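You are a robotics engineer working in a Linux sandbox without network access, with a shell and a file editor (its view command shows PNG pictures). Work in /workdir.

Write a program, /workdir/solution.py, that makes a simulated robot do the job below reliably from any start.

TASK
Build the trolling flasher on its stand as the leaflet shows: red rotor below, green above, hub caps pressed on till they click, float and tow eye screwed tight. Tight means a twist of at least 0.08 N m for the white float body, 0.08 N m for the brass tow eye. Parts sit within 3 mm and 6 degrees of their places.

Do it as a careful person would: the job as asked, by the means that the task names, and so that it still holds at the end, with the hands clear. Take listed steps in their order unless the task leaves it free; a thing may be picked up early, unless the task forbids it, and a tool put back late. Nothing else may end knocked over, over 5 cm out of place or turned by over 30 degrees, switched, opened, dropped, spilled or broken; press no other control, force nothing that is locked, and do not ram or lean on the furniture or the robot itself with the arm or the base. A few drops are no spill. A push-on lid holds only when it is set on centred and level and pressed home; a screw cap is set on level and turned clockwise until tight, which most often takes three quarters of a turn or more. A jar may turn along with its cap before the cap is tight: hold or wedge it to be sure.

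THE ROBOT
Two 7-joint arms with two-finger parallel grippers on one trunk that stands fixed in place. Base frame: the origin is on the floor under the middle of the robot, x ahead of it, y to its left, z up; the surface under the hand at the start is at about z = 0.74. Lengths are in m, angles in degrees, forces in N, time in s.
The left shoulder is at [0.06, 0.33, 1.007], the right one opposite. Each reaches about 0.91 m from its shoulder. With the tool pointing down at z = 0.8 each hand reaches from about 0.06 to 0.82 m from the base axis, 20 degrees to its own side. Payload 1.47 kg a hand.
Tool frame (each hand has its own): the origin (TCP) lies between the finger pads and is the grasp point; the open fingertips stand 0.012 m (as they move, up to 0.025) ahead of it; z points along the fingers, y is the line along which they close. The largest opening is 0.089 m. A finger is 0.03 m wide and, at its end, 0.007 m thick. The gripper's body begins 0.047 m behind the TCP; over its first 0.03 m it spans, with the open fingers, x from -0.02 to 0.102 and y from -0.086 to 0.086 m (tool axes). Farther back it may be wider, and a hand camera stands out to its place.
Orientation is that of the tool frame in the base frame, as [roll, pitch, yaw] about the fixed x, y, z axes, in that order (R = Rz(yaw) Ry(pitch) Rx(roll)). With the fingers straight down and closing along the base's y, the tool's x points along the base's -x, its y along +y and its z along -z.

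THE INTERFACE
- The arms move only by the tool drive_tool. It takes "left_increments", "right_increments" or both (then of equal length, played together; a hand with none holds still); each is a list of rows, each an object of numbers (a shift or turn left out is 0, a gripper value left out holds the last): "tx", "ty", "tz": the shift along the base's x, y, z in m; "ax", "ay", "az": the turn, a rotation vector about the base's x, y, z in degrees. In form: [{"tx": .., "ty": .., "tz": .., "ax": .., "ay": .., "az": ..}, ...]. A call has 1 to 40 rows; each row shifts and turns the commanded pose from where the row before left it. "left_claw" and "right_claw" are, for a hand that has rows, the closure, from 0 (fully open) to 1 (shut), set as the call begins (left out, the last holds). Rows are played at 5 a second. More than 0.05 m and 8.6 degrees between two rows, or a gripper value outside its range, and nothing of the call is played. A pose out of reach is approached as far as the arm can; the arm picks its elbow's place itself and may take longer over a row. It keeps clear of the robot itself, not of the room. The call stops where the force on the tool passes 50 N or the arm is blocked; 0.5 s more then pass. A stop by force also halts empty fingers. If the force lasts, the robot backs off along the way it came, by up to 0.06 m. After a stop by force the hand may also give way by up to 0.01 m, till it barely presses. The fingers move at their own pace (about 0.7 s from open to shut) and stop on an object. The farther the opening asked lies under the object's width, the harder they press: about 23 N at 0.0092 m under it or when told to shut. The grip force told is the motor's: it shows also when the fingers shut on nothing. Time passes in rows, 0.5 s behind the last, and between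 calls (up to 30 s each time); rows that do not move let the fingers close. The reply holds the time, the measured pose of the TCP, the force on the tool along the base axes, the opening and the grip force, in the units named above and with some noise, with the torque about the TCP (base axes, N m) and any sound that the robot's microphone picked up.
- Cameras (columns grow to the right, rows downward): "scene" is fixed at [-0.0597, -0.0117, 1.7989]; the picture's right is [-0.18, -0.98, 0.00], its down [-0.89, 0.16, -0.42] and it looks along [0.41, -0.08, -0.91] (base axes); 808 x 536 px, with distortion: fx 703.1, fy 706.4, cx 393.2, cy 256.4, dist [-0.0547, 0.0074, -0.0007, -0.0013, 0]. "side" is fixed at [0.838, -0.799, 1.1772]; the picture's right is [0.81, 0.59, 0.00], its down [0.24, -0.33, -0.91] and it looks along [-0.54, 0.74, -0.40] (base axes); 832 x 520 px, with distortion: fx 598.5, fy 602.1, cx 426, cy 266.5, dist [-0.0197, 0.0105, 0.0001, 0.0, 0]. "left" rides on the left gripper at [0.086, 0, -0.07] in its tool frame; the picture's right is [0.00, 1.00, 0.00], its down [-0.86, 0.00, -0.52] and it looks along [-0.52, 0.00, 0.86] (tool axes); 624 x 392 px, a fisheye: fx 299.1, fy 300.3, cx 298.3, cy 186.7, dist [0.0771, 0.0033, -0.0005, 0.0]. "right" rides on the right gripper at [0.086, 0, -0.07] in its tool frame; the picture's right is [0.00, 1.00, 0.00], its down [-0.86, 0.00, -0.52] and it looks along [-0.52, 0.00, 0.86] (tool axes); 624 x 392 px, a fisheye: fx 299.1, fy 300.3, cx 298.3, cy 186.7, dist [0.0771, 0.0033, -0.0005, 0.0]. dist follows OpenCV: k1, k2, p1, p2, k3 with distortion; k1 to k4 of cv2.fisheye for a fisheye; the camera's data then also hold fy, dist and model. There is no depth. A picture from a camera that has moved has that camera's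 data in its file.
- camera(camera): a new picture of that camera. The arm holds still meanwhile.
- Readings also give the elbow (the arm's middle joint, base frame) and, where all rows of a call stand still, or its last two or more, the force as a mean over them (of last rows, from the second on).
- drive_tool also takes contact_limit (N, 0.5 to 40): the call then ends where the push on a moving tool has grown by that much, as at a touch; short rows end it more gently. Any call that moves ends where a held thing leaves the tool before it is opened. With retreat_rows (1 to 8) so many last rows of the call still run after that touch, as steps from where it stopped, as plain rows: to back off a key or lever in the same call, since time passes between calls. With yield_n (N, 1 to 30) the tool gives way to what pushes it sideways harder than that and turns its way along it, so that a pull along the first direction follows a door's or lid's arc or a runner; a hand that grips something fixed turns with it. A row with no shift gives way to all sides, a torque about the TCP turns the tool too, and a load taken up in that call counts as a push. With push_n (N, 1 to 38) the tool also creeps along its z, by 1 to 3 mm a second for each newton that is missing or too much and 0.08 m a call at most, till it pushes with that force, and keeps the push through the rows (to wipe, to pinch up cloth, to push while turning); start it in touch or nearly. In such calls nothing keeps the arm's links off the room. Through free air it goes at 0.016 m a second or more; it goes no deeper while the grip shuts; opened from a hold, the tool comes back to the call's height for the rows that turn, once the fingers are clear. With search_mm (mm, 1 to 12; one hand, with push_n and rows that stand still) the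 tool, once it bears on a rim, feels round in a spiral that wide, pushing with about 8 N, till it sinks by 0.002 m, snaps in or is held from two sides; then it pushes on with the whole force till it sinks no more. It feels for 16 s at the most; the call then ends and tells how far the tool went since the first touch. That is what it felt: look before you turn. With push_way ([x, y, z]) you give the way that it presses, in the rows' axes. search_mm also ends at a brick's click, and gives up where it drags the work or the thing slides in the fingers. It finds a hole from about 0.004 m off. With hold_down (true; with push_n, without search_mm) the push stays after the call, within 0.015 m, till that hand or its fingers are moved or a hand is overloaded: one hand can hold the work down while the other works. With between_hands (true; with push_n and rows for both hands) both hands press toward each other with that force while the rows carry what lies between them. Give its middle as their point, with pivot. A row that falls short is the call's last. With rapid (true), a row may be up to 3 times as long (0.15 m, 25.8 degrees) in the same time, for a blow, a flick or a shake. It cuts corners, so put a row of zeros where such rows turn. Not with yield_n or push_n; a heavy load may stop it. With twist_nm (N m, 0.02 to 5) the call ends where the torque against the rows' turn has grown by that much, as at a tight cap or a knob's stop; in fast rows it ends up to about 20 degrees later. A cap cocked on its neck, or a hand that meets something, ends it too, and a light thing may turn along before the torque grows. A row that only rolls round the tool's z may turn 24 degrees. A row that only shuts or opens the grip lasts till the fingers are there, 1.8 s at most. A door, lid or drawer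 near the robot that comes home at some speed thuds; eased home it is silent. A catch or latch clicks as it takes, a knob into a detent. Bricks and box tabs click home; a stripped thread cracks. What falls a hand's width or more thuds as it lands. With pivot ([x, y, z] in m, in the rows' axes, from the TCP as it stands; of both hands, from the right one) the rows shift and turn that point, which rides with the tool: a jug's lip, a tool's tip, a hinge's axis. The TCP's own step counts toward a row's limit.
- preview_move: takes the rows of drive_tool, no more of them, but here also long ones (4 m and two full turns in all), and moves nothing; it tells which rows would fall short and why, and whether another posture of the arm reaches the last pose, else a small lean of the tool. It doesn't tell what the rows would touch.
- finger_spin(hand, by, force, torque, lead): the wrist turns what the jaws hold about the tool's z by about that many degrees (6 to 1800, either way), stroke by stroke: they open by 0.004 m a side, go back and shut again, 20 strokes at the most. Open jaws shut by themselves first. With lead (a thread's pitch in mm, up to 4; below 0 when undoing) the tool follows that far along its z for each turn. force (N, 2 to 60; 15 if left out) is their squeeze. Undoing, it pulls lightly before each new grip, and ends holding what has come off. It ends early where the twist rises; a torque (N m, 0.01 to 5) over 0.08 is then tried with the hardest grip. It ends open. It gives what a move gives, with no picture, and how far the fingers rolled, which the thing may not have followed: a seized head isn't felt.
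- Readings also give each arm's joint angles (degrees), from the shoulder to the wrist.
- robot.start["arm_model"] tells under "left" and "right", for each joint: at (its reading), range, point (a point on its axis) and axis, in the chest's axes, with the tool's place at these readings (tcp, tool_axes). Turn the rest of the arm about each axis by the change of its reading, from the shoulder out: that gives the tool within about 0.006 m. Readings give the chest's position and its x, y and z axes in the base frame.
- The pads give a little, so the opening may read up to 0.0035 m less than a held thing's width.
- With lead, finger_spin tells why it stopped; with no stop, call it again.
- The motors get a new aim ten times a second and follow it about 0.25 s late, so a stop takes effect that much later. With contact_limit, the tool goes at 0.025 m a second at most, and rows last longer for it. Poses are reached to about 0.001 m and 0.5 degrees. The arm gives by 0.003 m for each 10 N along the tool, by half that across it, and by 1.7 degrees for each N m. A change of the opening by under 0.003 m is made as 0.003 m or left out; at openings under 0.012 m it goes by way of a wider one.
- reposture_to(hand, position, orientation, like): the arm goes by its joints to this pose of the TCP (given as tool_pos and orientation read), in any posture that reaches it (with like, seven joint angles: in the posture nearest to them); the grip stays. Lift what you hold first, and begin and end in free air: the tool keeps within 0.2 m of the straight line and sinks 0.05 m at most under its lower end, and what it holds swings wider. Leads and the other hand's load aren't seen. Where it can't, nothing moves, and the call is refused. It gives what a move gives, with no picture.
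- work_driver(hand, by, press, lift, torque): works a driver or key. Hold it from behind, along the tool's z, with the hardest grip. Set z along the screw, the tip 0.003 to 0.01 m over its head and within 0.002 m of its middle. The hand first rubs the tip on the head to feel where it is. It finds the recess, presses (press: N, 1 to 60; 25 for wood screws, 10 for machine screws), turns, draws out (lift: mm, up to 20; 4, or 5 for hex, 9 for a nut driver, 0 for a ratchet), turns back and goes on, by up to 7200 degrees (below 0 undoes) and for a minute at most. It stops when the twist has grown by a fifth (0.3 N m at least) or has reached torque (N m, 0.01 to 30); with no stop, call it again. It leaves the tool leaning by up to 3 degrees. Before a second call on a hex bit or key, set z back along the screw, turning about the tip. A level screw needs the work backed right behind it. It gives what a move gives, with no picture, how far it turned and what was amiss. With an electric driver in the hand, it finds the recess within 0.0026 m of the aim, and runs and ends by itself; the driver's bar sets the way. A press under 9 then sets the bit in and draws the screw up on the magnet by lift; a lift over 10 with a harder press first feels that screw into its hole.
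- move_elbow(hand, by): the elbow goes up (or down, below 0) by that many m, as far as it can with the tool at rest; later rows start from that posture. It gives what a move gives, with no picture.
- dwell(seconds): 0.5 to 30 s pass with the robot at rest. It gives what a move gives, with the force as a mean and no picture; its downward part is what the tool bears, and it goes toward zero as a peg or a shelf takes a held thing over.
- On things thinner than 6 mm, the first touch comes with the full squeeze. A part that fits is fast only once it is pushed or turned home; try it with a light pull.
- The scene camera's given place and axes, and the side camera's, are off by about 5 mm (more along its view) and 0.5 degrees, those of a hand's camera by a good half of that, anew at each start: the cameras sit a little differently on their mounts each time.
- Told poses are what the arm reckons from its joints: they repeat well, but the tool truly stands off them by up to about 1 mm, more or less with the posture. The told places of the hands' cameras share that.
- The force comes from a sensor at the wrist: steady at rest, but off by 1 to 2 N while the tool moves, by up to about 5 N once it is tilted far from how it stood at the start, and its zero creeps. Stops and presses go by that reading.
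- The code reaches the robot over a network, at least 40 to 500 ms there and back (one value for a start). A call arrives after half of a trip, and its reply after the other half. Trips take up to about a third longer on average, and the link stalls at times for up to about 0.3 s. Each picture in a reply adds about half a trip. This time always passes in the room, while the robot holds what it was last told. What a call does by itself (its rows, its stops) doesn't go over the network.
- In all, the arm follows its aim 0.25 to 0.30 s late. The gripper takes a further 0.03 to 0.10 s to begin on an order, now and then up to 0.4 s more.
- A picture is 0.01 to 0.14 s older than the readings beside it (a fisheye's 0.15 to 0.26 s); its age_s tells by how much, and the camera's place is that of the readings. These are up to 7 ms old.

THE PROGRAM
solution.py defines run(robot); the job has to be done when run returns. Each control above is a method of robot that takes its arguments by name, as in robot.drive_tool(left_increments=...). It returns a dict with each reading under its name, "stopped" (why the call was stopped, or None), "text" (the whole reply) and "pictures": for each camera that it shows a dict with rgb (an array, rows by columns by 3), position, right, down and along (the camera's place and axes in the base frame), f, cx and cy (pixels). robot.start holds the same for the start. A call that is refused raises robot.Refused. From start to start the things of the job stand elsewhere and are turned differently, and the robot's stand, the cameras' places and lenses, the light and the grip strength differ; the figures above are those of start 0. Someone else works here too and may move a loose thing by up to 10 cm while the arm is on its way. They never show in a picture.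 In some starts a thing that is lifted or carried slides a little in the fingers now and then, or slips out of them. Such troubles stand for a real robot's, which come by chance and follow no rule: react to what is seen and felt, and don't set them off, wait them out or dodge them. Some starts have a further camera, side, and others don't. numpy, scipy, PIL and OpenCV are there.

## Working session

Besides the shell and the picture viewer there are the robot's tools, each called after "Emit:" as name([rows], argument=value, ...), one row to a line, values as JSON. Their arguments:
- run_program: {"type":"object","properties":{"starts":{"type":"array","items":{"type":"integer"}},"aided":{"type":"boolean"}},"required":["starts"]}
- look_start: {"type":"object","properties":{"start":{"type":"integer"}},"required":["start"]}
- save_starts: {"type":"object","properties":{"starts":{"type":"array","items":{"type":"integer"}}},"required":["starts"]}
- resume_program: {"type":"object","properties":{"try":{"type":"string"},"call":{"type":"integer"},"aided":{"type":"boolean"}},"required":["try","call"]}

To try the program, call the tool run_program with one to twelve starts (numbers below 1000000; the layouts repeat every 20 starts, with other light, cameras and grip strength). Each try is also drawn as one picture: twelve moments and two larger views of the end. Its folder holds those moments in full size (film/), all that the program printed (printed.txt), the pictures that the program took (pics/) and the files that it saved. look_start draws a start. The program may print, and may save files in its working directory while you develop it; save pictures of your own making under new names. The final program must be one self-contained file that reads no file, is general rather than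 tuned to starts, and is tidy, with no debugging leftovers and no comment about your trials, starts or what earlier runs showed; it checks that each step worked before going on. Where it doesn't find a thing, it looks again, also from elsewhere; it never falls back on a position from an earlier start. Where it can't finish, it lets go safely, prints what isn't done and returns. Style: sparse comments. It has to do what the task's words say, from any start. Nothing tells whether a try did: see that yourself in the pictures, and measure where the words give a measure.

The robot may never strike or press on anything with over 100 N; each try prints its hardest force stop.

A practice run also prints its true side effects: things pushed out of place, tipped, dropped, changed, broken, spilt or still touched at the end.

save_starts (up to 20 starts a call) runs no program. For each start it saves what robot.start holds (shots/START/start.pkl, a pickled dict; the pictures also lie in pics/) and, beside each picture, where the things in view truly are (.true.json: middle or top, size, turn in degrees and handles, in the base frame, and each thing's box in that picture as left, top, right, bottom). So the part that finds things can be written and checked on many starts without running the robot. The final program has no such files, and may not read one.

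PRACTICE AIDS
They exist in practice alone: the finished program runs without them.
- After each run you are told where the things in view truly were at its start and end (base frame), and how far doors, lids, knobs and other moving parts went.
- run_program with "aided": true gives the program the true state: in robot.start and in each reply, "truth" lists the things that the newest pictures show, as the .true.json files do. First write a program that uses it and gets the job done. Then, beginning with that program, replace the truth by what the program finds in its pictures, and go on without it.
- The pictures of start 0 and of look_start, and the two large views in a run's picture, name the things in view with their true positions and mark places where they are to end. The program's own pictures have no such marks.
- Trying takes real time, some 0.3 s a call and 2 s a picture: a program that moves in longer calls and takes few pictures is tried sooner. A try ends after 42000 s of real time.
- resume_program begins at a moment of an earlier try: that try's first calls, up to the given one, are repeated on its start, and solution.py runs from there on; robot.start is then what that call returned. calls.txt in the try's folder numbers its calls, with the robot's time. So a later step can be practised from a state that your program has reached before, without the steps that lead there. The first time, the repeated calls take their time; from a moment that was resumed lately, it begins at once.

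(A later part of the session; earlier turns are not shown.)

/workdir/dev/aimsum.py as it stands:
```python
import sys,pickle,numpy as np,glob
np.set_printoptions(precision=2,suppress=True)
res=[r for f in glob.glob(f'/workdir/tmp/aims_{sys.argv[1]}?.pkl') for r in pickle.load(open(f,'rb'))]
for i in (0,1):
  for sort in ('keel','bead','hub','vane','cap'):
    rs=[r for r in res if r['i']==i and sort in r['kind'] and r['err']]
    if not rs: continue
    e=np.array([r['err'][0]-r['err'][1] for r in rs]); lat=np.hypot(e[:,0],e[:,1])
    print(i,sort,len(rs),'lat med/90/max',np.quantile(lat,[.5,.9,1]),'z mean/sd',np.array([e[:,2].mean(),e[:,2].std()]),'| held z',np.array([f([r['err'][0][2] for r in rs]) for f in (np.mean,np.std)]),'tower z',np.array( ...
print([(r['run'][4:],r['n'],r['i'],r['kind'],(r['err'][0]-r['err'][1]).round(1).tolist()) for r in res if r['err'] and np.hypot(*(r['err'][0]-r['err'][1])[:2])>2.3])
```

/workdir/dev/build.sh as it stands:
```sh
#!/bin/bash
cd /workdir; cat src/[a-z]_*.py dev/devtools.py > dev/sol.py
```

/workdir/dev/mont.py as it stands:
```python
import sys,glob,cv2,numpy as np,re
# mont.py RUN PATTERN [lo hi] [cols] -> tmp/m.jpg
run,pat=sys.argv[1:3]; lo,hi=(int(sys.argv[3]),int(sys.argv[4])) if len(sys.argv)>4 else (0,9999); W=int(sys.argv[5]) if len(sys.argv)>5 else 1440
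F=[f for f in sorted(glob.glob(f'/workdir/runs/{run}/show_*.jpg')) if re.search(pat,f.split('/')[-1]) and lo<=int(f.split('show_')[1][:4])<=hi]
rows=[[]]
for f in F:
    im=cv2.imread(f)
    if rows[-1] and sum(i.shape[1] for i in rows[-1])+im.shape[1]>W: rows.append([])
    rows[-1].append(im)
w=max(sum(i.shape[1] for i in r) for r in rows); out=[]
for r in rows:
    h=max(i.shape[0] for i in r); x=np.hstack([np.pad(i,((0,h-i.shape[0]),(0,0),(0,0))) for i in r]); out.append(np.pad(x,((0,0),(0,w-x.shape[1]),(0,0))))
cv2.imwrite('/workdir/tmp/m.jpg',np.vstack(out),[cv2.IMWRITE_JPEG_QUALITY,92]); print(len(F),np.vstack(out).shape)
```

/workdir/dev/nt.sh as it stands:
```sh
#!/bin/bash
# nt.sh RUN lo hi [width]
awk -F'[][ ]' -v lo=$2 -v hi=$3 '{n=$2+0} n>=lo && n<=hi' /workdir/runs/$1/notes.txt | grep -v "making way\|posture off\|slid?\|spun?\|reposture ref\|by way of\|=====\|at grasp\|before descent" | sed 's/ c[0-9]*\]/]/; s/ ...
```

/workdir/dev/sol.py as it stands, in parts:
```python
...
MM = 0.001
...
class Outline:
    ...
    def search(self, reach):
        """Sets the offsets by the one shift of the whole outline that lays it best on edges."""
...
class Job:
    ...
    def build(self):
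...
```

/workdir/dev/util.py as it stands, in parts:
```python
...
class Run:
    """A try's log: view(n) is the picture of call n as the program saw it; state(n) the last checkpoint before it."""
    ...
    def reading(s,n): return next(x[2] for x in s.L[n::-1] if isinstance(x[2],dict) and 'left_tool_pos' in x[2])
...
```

```bash
cd /workdir; export OMP_NUM_THREADS=1; grep -n "def withrgb" -A8 dev/util.py; grep -n "def readlog" -A14 dev/util.py; python - <<'E'
import sys; sys.path[:0]=['/workdir/dev','/workdir']
from aims import *
R=Run('012_start1')
for n in (73,74,99,100): print(n,R.L[n][0],R.L[n][1],[p['file'] for p in R.L[n][2].get('pictures',{}).values()])
E
ls runs/012_start1/pics | wc -l; ls runs/012_start0/pics | wc -l; ls runs/012_start1/pics | tail -3; df -h /workdir | tail -1
```

```text
49:def withrgb(d):
50-    d=dict(d); d['rgb']=cv2.imread(d['file'])[...,::-1].copy(); return d
51-def toolpose(r,h): return pose(Rotation.from_euler('xyz',r[h+'_orientation'],degrees=True).as_matrix(),r[h+'_tool_pos'])
52-def surveyrun(s): return glob.glob(f'/workdir/runs/00[56]_start{s}')[0]
53-def surveydata(s):
54-    L=readlog(surveyrun(s)); out={h:[] for h in HANDS}; truth={}
55-    for name,args,r,t in L:
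56-        if 'left_tool_pos' in r: last=r
57-        for h in HANDS:
35:def readlog(run):
36-    out=[]
37-    with open(run+'/log.pkl','rb') as f:
38-        while True:
39-            try: out.append(pickle.load(f))
40-            except EOFError: break
41-    F=sorted(glob.glob(run+'/pics/*.png')); P={}
42-    for f in F:
43-        n,c=f.split('/')[-1][:-4].split('_',1); P.setdefault(c,[]).append(f)
44-    for name,args,reply,t in out:
45-        if isinstance(reply,dict):
46-            for c,d in reply.get('pictures',{}).items():
47-                if P.get(c): d['file']=P[c].pop(0)
48-    return out
49-def withrgb(d):
73 camera {'camera': 'left'} ['/workdir/runs/012_start1/pics/087_left.png']
74 camera {'camera': 'right'} ['/workdir/runs/012_start1/pics/088_right.png']
99 camera {'camera': 'left'} ['/workdir/runs/012_start1/pics/1027_left.png']
100 camera {'camera': 'right'} ['/workdir/runs/012_start1/pics/1020_right.png']
700
578
965_left.png
966_right.json
966_right.png
/dev/vda        252G  3.4G   78G   5% /
```

```bash
cd /workdir; export OMP_NUM_THREADS=1; sed -i "s|F=sorted(glob.glob(run+'/pics/\*.png')); P={}|F=sorted(glob.glob(run+'/pics/*.png'),key=lambda f:int(f.split('/')[-1].split('_')[0])); P={}|" dev/util.py; cat > dev/aimall.sh <<'E'
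#!/bin/bash
cd /workdir; export OMP_NUM_THREADS=1; dev/build.sh; t=$1; rm -f tmp/aims_$t?.pkl
python dev/aims.py ${t}1 012_start0 012_start1 012_start4 & python dev/aims.py ${t}2 012_start7 012_start10 012_start13; wait; python dev/aimsum.py $t
E
chmod +x dev/aimall.sh; time dev/aimall.sh a
```

```text
012_start10 712 eye the eye is not to be made out in the fingers
012_start10 715 eye the eye is not to be made out in the fingers
012_start10 741 eye the eye is not to be made out in the fingers
012_start10 743 eye the eye is not to be made out in the fingers
012_start10 769 eye the eye is not to be made out in the fingers
012_start10 772 eye the eye is not to be made out in the fingers
0 keel 6 lat med/90/max [0.65 1.19 1.27] z mean/sd [-0.02  0.44] | held z [0.74 0.94] tower z [0.77 0.94]
0 bead 20 lat med/90/max [0.93 1.98 2.21] z mean/sd [0.03 0.45] | held z [0.93 1.02] tower z [0.89 0.79]
0 hub 12 lat med/90/max [0.65 1.24 1.33] z mean/sd [0.05 0.34] | held z [0.74 0.73] tower z [0.69 0.53]
0 vane 52 lat med/90/max [0.83 1.52 3.38] z mean/sd [0.32 0.48] | held z [0.96 0.85] tower z [0.64 0.83]
0 cap 9 lat med/90/max [0.84 1.19 1.38] z mean/sd [0.4  0.39] | held z [0.95 0.93] tower z [0.55 0.76]
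1 keel 6 lat med/90/max [1.   1.18 1.32] z mean/sd [0.02 0.72] | held z [0.86 0.57] tower z [0.85 1.17]
1 bead 20 lat med/90/max [0.98 1.68 3.83] z mean/sd [-0.22  0.94] | held z [0.57 1.36] tower z [0.79 1.13]
1 hub 12 lat med/90/max [0.68 1.1  1.43] z mean/sd [0.09 0.52] | held z [0.93 0.89] tower z [0.84 0.7 ]
1 vane 50 lat med/90/max [0.95 1.82 5.38] z mean/sd [0.39 0.79] | held z [1.1  1.01] tower z [0.72 0.92]
1 cap 9 lat med/90/max [0.7  1.03 1.28] z mean/sd [0.33 0.58] | held z [0.57 0.97] tower z [0.25 1.06]
[('start7', 361, 1, 'red vane', [-0.4, -5.1, -2.7]), ('start0', 710, 0, 'green vane', [-0.7, 3.3, 1.0]), ('start1', 195, 1, 'red vane', [-1.3, 5.2, 2.9]), ('start4', 567, 1, 'bead', [3.8, 0.6, -3.6]), ('start4', 627, 1, 'bead', [-0.2, -3.1, -1.0])]
real	1m26.785s
user	2m37.600s
sys	0m5.296s
```

```bash
cd /workdir; export OMP_NUM_THREADS=1; dev/nt.sh 012_start4 800 846 120 | grep -v stopped; dev/nt.sh 012_start0 655 714 120 | grep -v "stopped"; python dev/mont.py 012_start4 "aim_" 805 812; cp tmp/m.jpg tmp/m1.jpg; python dev/mont.py 012_start0 "aim_" 700 712; python -c "
import cv2,numpy as np
a,b=cv2.imread('tmp/m1.jpg'),cv2.imread('tmp/m.jpg'); b=np.pad(b,((0,0),(0,a.shape[1]-b.shape[1]),(0,0))); cv2.imwrite('tmp/m.jpg',np.vstack([a,b]))"
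```

```text
[808 t1518] sight [1.63 0.33 2.36] [ 0.18 -0.11 0.3 ] apart [-1.68 -0.89 -0.16] 0.96 0.65
[808 t1518] grip right [-0.18 -0.11 -0.18] [ 0. -0.82 0. ] judge 0.96 0.62 opening 16.8
[811 t1520] sight [1.88 0.52 2.34] [0.15 0. 0.25] apart [-1.83 -0.96 -0.09] 0.95 0.64
[811 t1520] grip right [ 0.01 -0.05 0.14] [-0.19 -0.21 -0. ] judge 0.96 0.61 opening 16.8
[813 t1524] down [ 0.41 -0.85 30.75] [-0.2 -0.5 0.3]
[814 t1542] searched [-0.86 -3.55 30.85] [-1.1 -0.9 5.3]
[815 t1543] down again [-0.8 -4. 30.75] [-0.4 -0.2 -0.3]
[819 t1545] sight [ 0.36 -0.92 2.52] [ 0.2 -0.12 0.48] apart [-0.96 0.25 -0.14] 0.95 0.63
[819 t1545] grip right [ 0.32 0.13 -0.41] [0.7 0.17 0.01] judge 0.96 0.61 opening 16.8
[821 t1549] down [ 0.34 0.88 31.16] [-0.3 -0.4 0.2]
[822 t1566] searched [-0.96 -2.47 31.45] [-1.1 -1. 5.2]
[823 t1568] down again [-1.59 -2.57 31.05] [-0.4 -0.3 -0.5]
[827 t1570] sight [-0.62 -0.26 3.11] [0.28 0. 0.16] apart [-0.2 -0.91 -1.16] 0.95 0.65
[827 t1570] grip right [ 0.25 -0.25 -0.48] [-0.57 0.19 -0.01] judge 0.96 0.6 opening 16.8
[829 t1574] down [-0.03 0.76 31.37] [-0.1 -0.4 -0.2]
[830 t1591] searched [-1.56 -1.7 31.47] [-1.3 -0.8 6.2]
[831 t1592] down again [-1.59 -2.18 31.46] [-0.3 -0.1 -0.3]
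[832 t1593] SETBACK Setback the green cap does not go in
[838 t1605] sight [0.23 0.24 3.72] [0.63 0.07 0.43] apart [ 0.35 -2.49 -2.87] 0.94 0.65
[838 t1605] grip right [ 0.3 0.22 -0.83] [-0.01 0.55 -0. ] judge 0.85 0.58 opening 16.8
[841 t1607] sight [0.27 0.2 4.03] [0.62 0.09 0.37] apart [ 0.06 -2.15 -3.02] 0.94 0.64
[841 t1607] grip right [-0.02 -0.03 -0.14] [-0.41 0. -0. ] judge 0.83 0.62 opening 16.8
[843 t1613] down [ 0.56 -0.21 24.36] [-0.3 -0.1 -0.3]
[844 t1632] searched [ 3.4 -1.24 1.85] [-1.5 -0.9 6.2]
[845 t1633] down again [ 4.19 -1.77 1.76] [-2. -1.1 9.7]
[846 t1637] heard snap
[846 t1637] pressed 22 [511.82 -57.22 946.17] snap
[661 t1422] sight [ 0.05 -0.74 3.01] [ 0.25 0.16 -0.52] apart [1.04 1.96 2.17] 0.86 0.54
[661 t1422] grip left [-0.68 0.47 0.86] [ 0.94 -0.35 0.17] judge 0.97 0.65 opening 12.1
[664 t1427] sight [ 0.36 -1.17 3.56] [ 1.23 0.62 -0.08] apart [0.24 2.42 0.86] 0.83 0.49
[664 t1427] grip left [ 0.29 0.13 -0.71] [-0.09 -0.04 -0.17] judge 0.97 0.68 opening 12.1
[666 t1432] down [0.36 0.68 9.87] [0.1 0.7 0.2]
[667 t1449] searched [-1.92 0.36 9.62] [ 0.1 -0.3 5.5]
[668 t1451] down again [-2.69 0.76 8.51] [ 0. 0.6 -0.5]
[672 t1453] sight [ 0. -1.53 6.74] [3.23 0.22 0.25] apart [-0.35 1.48 -2.75] 0.85 0.37
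[672 t1453] grip left [0.18 0.03 1.01] [2.8 0.42 0.9 ] judge 0.96 0.36 opening 12.1
[674 t1459] down [0.17 0.02 4.91] [0.4 0.7 0.6]
[675 t1477] searched [-1.47 1.74 0.07] [ 0.4 0.9 -0.7]
[676 t1478] down again [-1.88 1.85 -1.76] [ 0.3 0.9 -0.7]
[680 t1480] on tower green vane [-1.84 1.47 1.69] [-0.13 -2.49 1.72] 0.97 0.69
[684 t1487] examined green vane free 1038.56 moved [ 0.92 1.66 -0.19] tilt 72.2 73.16 0.98 0.6
[684 t1487] plan 6.41 right width 1 q 1.16 lean 47.02 pass model
[686 t1490] last look [-0.13 0.27 -0.43] 0.27 0.97 0.54
[689 t1497] shut 1.1 of 1 [-1.6 0.3 0.7] 18.7
[690 t1498] hand over 2.29 width 12 q 1.38 at [ 0.35 -0.21 0.92]
[695 t1506] grip right [ 1.76 -0.59 -0.12] [-0.1 -0.9 0.17] judge 0.87 0.68 opening 1.1
[698 t1513] shut 12.1 of 12 [ 0.4 1.1 -0.6] 22.9
[710 t1531] sight [ 2.32 -1.61 0.39] [0.72 0.63 0.81] apart [-0.63 3.45 4.54] 0.91 0.44
[710 t1531] grip left [-1.2 0.45 2.52] [-1.79 -0.68 0.49] judge 0.83 0.69 opening 12.1
[713 t1535] sight [ 1.31 -0.75 0.92] [0.67 0.48 1.73] apart [ 1.71 -0.47 -0.23] 0.86 0.23
[713 t1535] SETBACK Lost the stand is not as it was
2 (360, 1440, 3)
1 (360, 720, 3)
```

View /workdir/tmp/m.jpg

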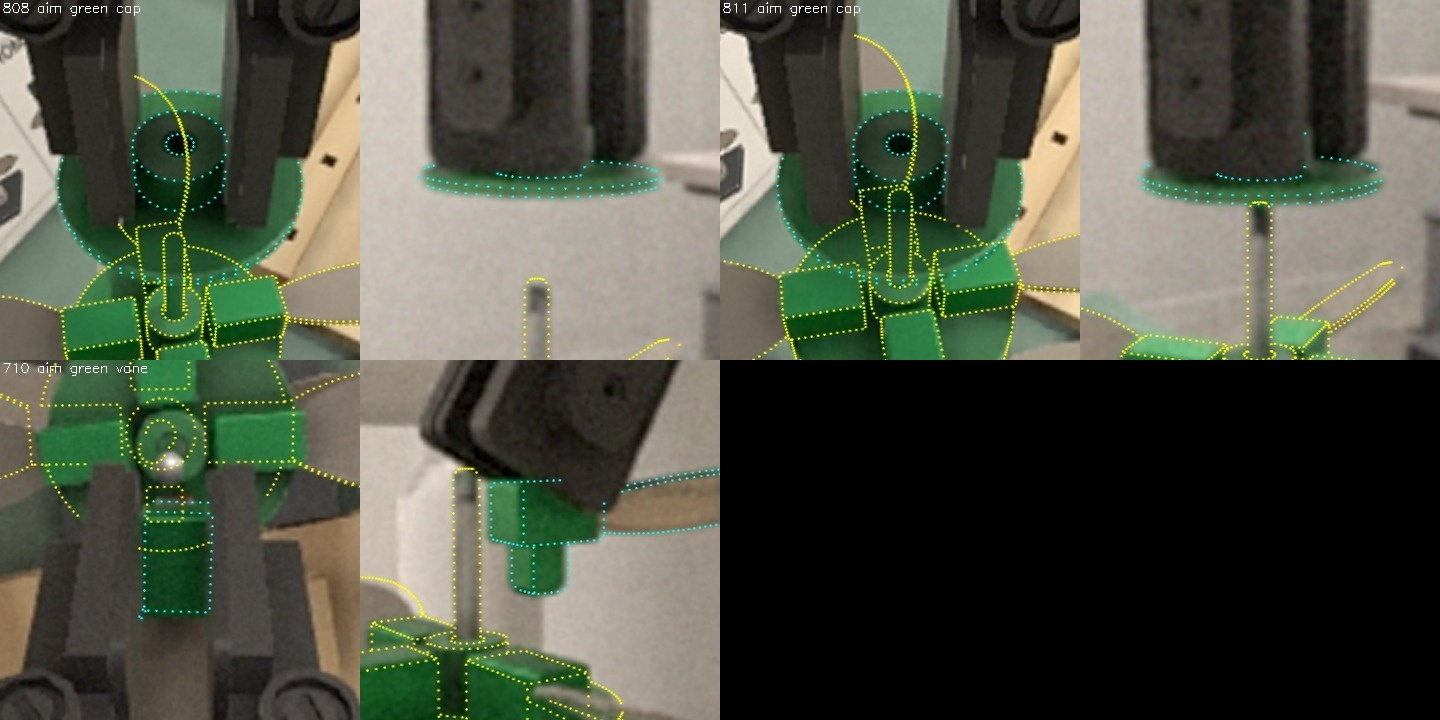

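```bash
cd /workdir; export OMP_NUM_THREADS=1; python - <<'E'
import re,glob,numpy as np
np.set_printoptions(precision=2,suppress=True)
A=[]
for f in glob.glob('runs/012*/notes.txt'):
    for l in open(f):
        v=lambda: np.array(re.findall(r'\[(.*?)\]',l)[1].split(),float)
        if '] before descent' in l: b=v(); e=float(re.search(r'entry (\S+)',l)[1])
        elif '] down [' in l: A.append(np.r_[b,v(),e])
A=np.array(A); 
for name,m in (('all',A[:,0]<99),('mouth',abs(A[:,5]-A[:,6])<2.5),('shoulder',(A[:,6]-A[:,5]>2.5)&(A[:,6]-A[:,5]<8)&(A[:,6]>15)),('through',(A[:,5]<3))):
    B=A[m]; print(name,len(B),'before rms',np.sqrt((B[:,:2]**2).sum(1).mean()),'down rms',np.sqrt((B[:,3:5]**2).sum(1).mean()),'diff rms',np.sqrt(((B[:,3:5]-B[:,:2])**2).sum(1).mean()))
E
python - <<'E'
import sys; sys.path[:0]=['/workdir/dev','/workdir']
from util import *
R=Run('012_start4'); h='right'
def show(lo,hi):
  for n in range(lo,hi):
    nm,a,r,c=R.L[n]
    if nm=='camera' or isinstance(r,str): continue
    rows=a.get(h+'_increments',[]); d=np.sum([[x.get(k,0) for k in('tx','ty','tz')] for x in rows],0) if rows else np.zeros(3)
    p=np.array(r[h+'_tool_pos']); q=np.array(r[h+'_joint angles']); pr=R.reading(n-1)
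    print(n,nm[:5],len(rows),'cmd',(d/MM).round(1),'got',((p-pr[h+'_tool_pos'])/MM).round(1),'dq',(q-pr[h+'_joint angles']).round(1),(r['stopped'] or '')[:12], round(r['time']-pr['time'],1))
show(805,824)
E
```

```text
all 129 before rms 0.701166248850536 down rms 0.8506609377464983 diff rms 0.8146302723445497
mouth 23 before rms 1.0333209442922577 down rms 0.8959207068951349 diff rms 0.795416215903183
shoulder 24 before rms 0.6264483218909601 down rms 0.6658828725834597 diff rms 0.734100924033383
through 67 before rms 0.548761155668064 down rms 0.8051680087957169 diff rms 0.8106593962426007
805 drive 0 cmd [0. 0. 0.] got [-0.2 -0.1 -0.3] dq [0.  0.  0.  0.1 0.  0.  0. ]  1.5
806 repos 0 cmd [0. 0. 0.] got [0. 0. 0.] dq [0. 0. 0. 0. 0. 0. 0.]  3.6
809 drive 1 cmd [  1.4   0.2 -14.5] got [  1.4   0.4 -14.7] dq [-0.4  0.3  0.1  2.1  0.8 -3.  -0.7]  2.4
812 drive 1 cmd [ 0.5 -0.  -1.8] got [ 0.8  0.6 -1.7] dq [-0.2  0.7  0.  -0.6  0.5  0.6 -0.3]  1.9
813 drive 17 cmd [ -0.    0.1 -36. ] got [ 0.1 -0.1 -3.3] dq [-0.1  0.1  0.1  0.3  0.  -0.5  0. ] stopped in r 2.1
814 drive 2 cmd [0. 0. 0.] got [2.8 0.2 0.1] dq [-1.   0.3  1.  -0.2 -0.4 -0.2  0.7]  17.4
815 drive 11 cmd [ -0.    0.1 -32.9] got [ 0.3  0.3 -0.1] dq [ 0.  -0.1  0.1  0.  -0.2 -0.2 -0.3] stopped in r 1.4
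816 drive 1 cmd [0.  0.  5.2] got [-1.5  0.   4.9] dq [-0.1 -0.1  0.1 -0.7  0.2  1.1 -0.2]  0.9
817 drive 1 cmd [-3.4 -1.  -0.1] got [-3.6 -0.9  0.3] dq [-0.2 -0.2  0.1  0.2  0.5  0.6 -1. ]  0.9
820 drive 1 cmd [-1.8 -1.5 -2.4] got [-1.  -1.6 -2.3] dq [ 0.1 -1.2  0.   2.2 -0.4 -2.1  0.1]  2.1
821 drive 17 cmd [  0.1   0.1 -36. ] got [-0.2 -0.4 -2.9] dq [-0.1  0.1  0.1  0.2  0.  -0.3  0. ] stopped in r 2.0
822 drive 2 cmd [0. 0. 0.] got [3.5 0.4 0.3] dq [-1.1  0.4  0.9 -0.4 -0.1 -0.2  0.2]  17.3
823 drive 12 cmd [  0.1   0.1 -33.4] got [ 0.4 -0.5 -0.4] dq [-0.1  0.1  0.1  0.   0.   0.  -0.6] stopped in r 1.4
```

```bash
cd /workdir; ls; wc -l src/*; ls dev tmp | head -100; df -h . | tail -1; free -m
```

```text
dev
old
pics
runs
shots
solution.py
src
start0
tmp
   106 src/a_geom.py
    93 src/b_shape.py
    91 src/c_parts.py
   208 src/d_view.py
    65 src/e_fit.py
   247 src/f_find.py
   137 src/g_room.py
    98 src/h_arm.py
   298 src/i_hand.py
   327 src/j_plan.py
    89 src/k_tower.py
   636 src/l_job.py
  2395 total
dev:
aimall.sh
aims.py
aimsum.py
base.py
build.sh
devtools.py
dims.py
e1.py
e2.py
e3.py
e4.py
e5.py
e6.py
logwrap.py
mk.sh
mock.py
mont.py
nt.sh
rel.py
slides.py
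sol.py
stats.py
sub.py
util.py

tmp:
a.jpg
a.png
aims_a1.pkl
aims_a2.pkl
b.png
b1.py
b2.py
ba.py
ba003.pkl
c.png
c1.py
c2.py
c3.py
c4.py
c5.py
d1.py
d2.py
d3.py
d4.py
d5.py
d6.py
d7.py
ed.py
f1.py
g1.py
h1.py
k1.py
k2.py
k3.py
l1.py
l2.py
leaf.png
leaf.py
load.txt
m.jpg
m.py
m0.png
m1.jpg
m1.txt
m12.png
m16.png
m2.txt
m4.png
m8.png
mock1
mock10
mock13
mock17
mock2
mock3
mock5
mock7
mounts.pkl
o1
o2
p1.py
p2.py
q1.py
samples.pkl
src_c5
src_c6
t1.py
t2.py
v1.py
v2.py
v3.py
v4.py
v5.py
v6.py
v7.py
v8.py
v9.py
world0.pkl
/dev/vda        252G  3.4G   78G   5% /
               total        used        free      shared  buff/cache   available
Mem:            3984         359        3223          13         637        3625
Swap:              0           0           0
```

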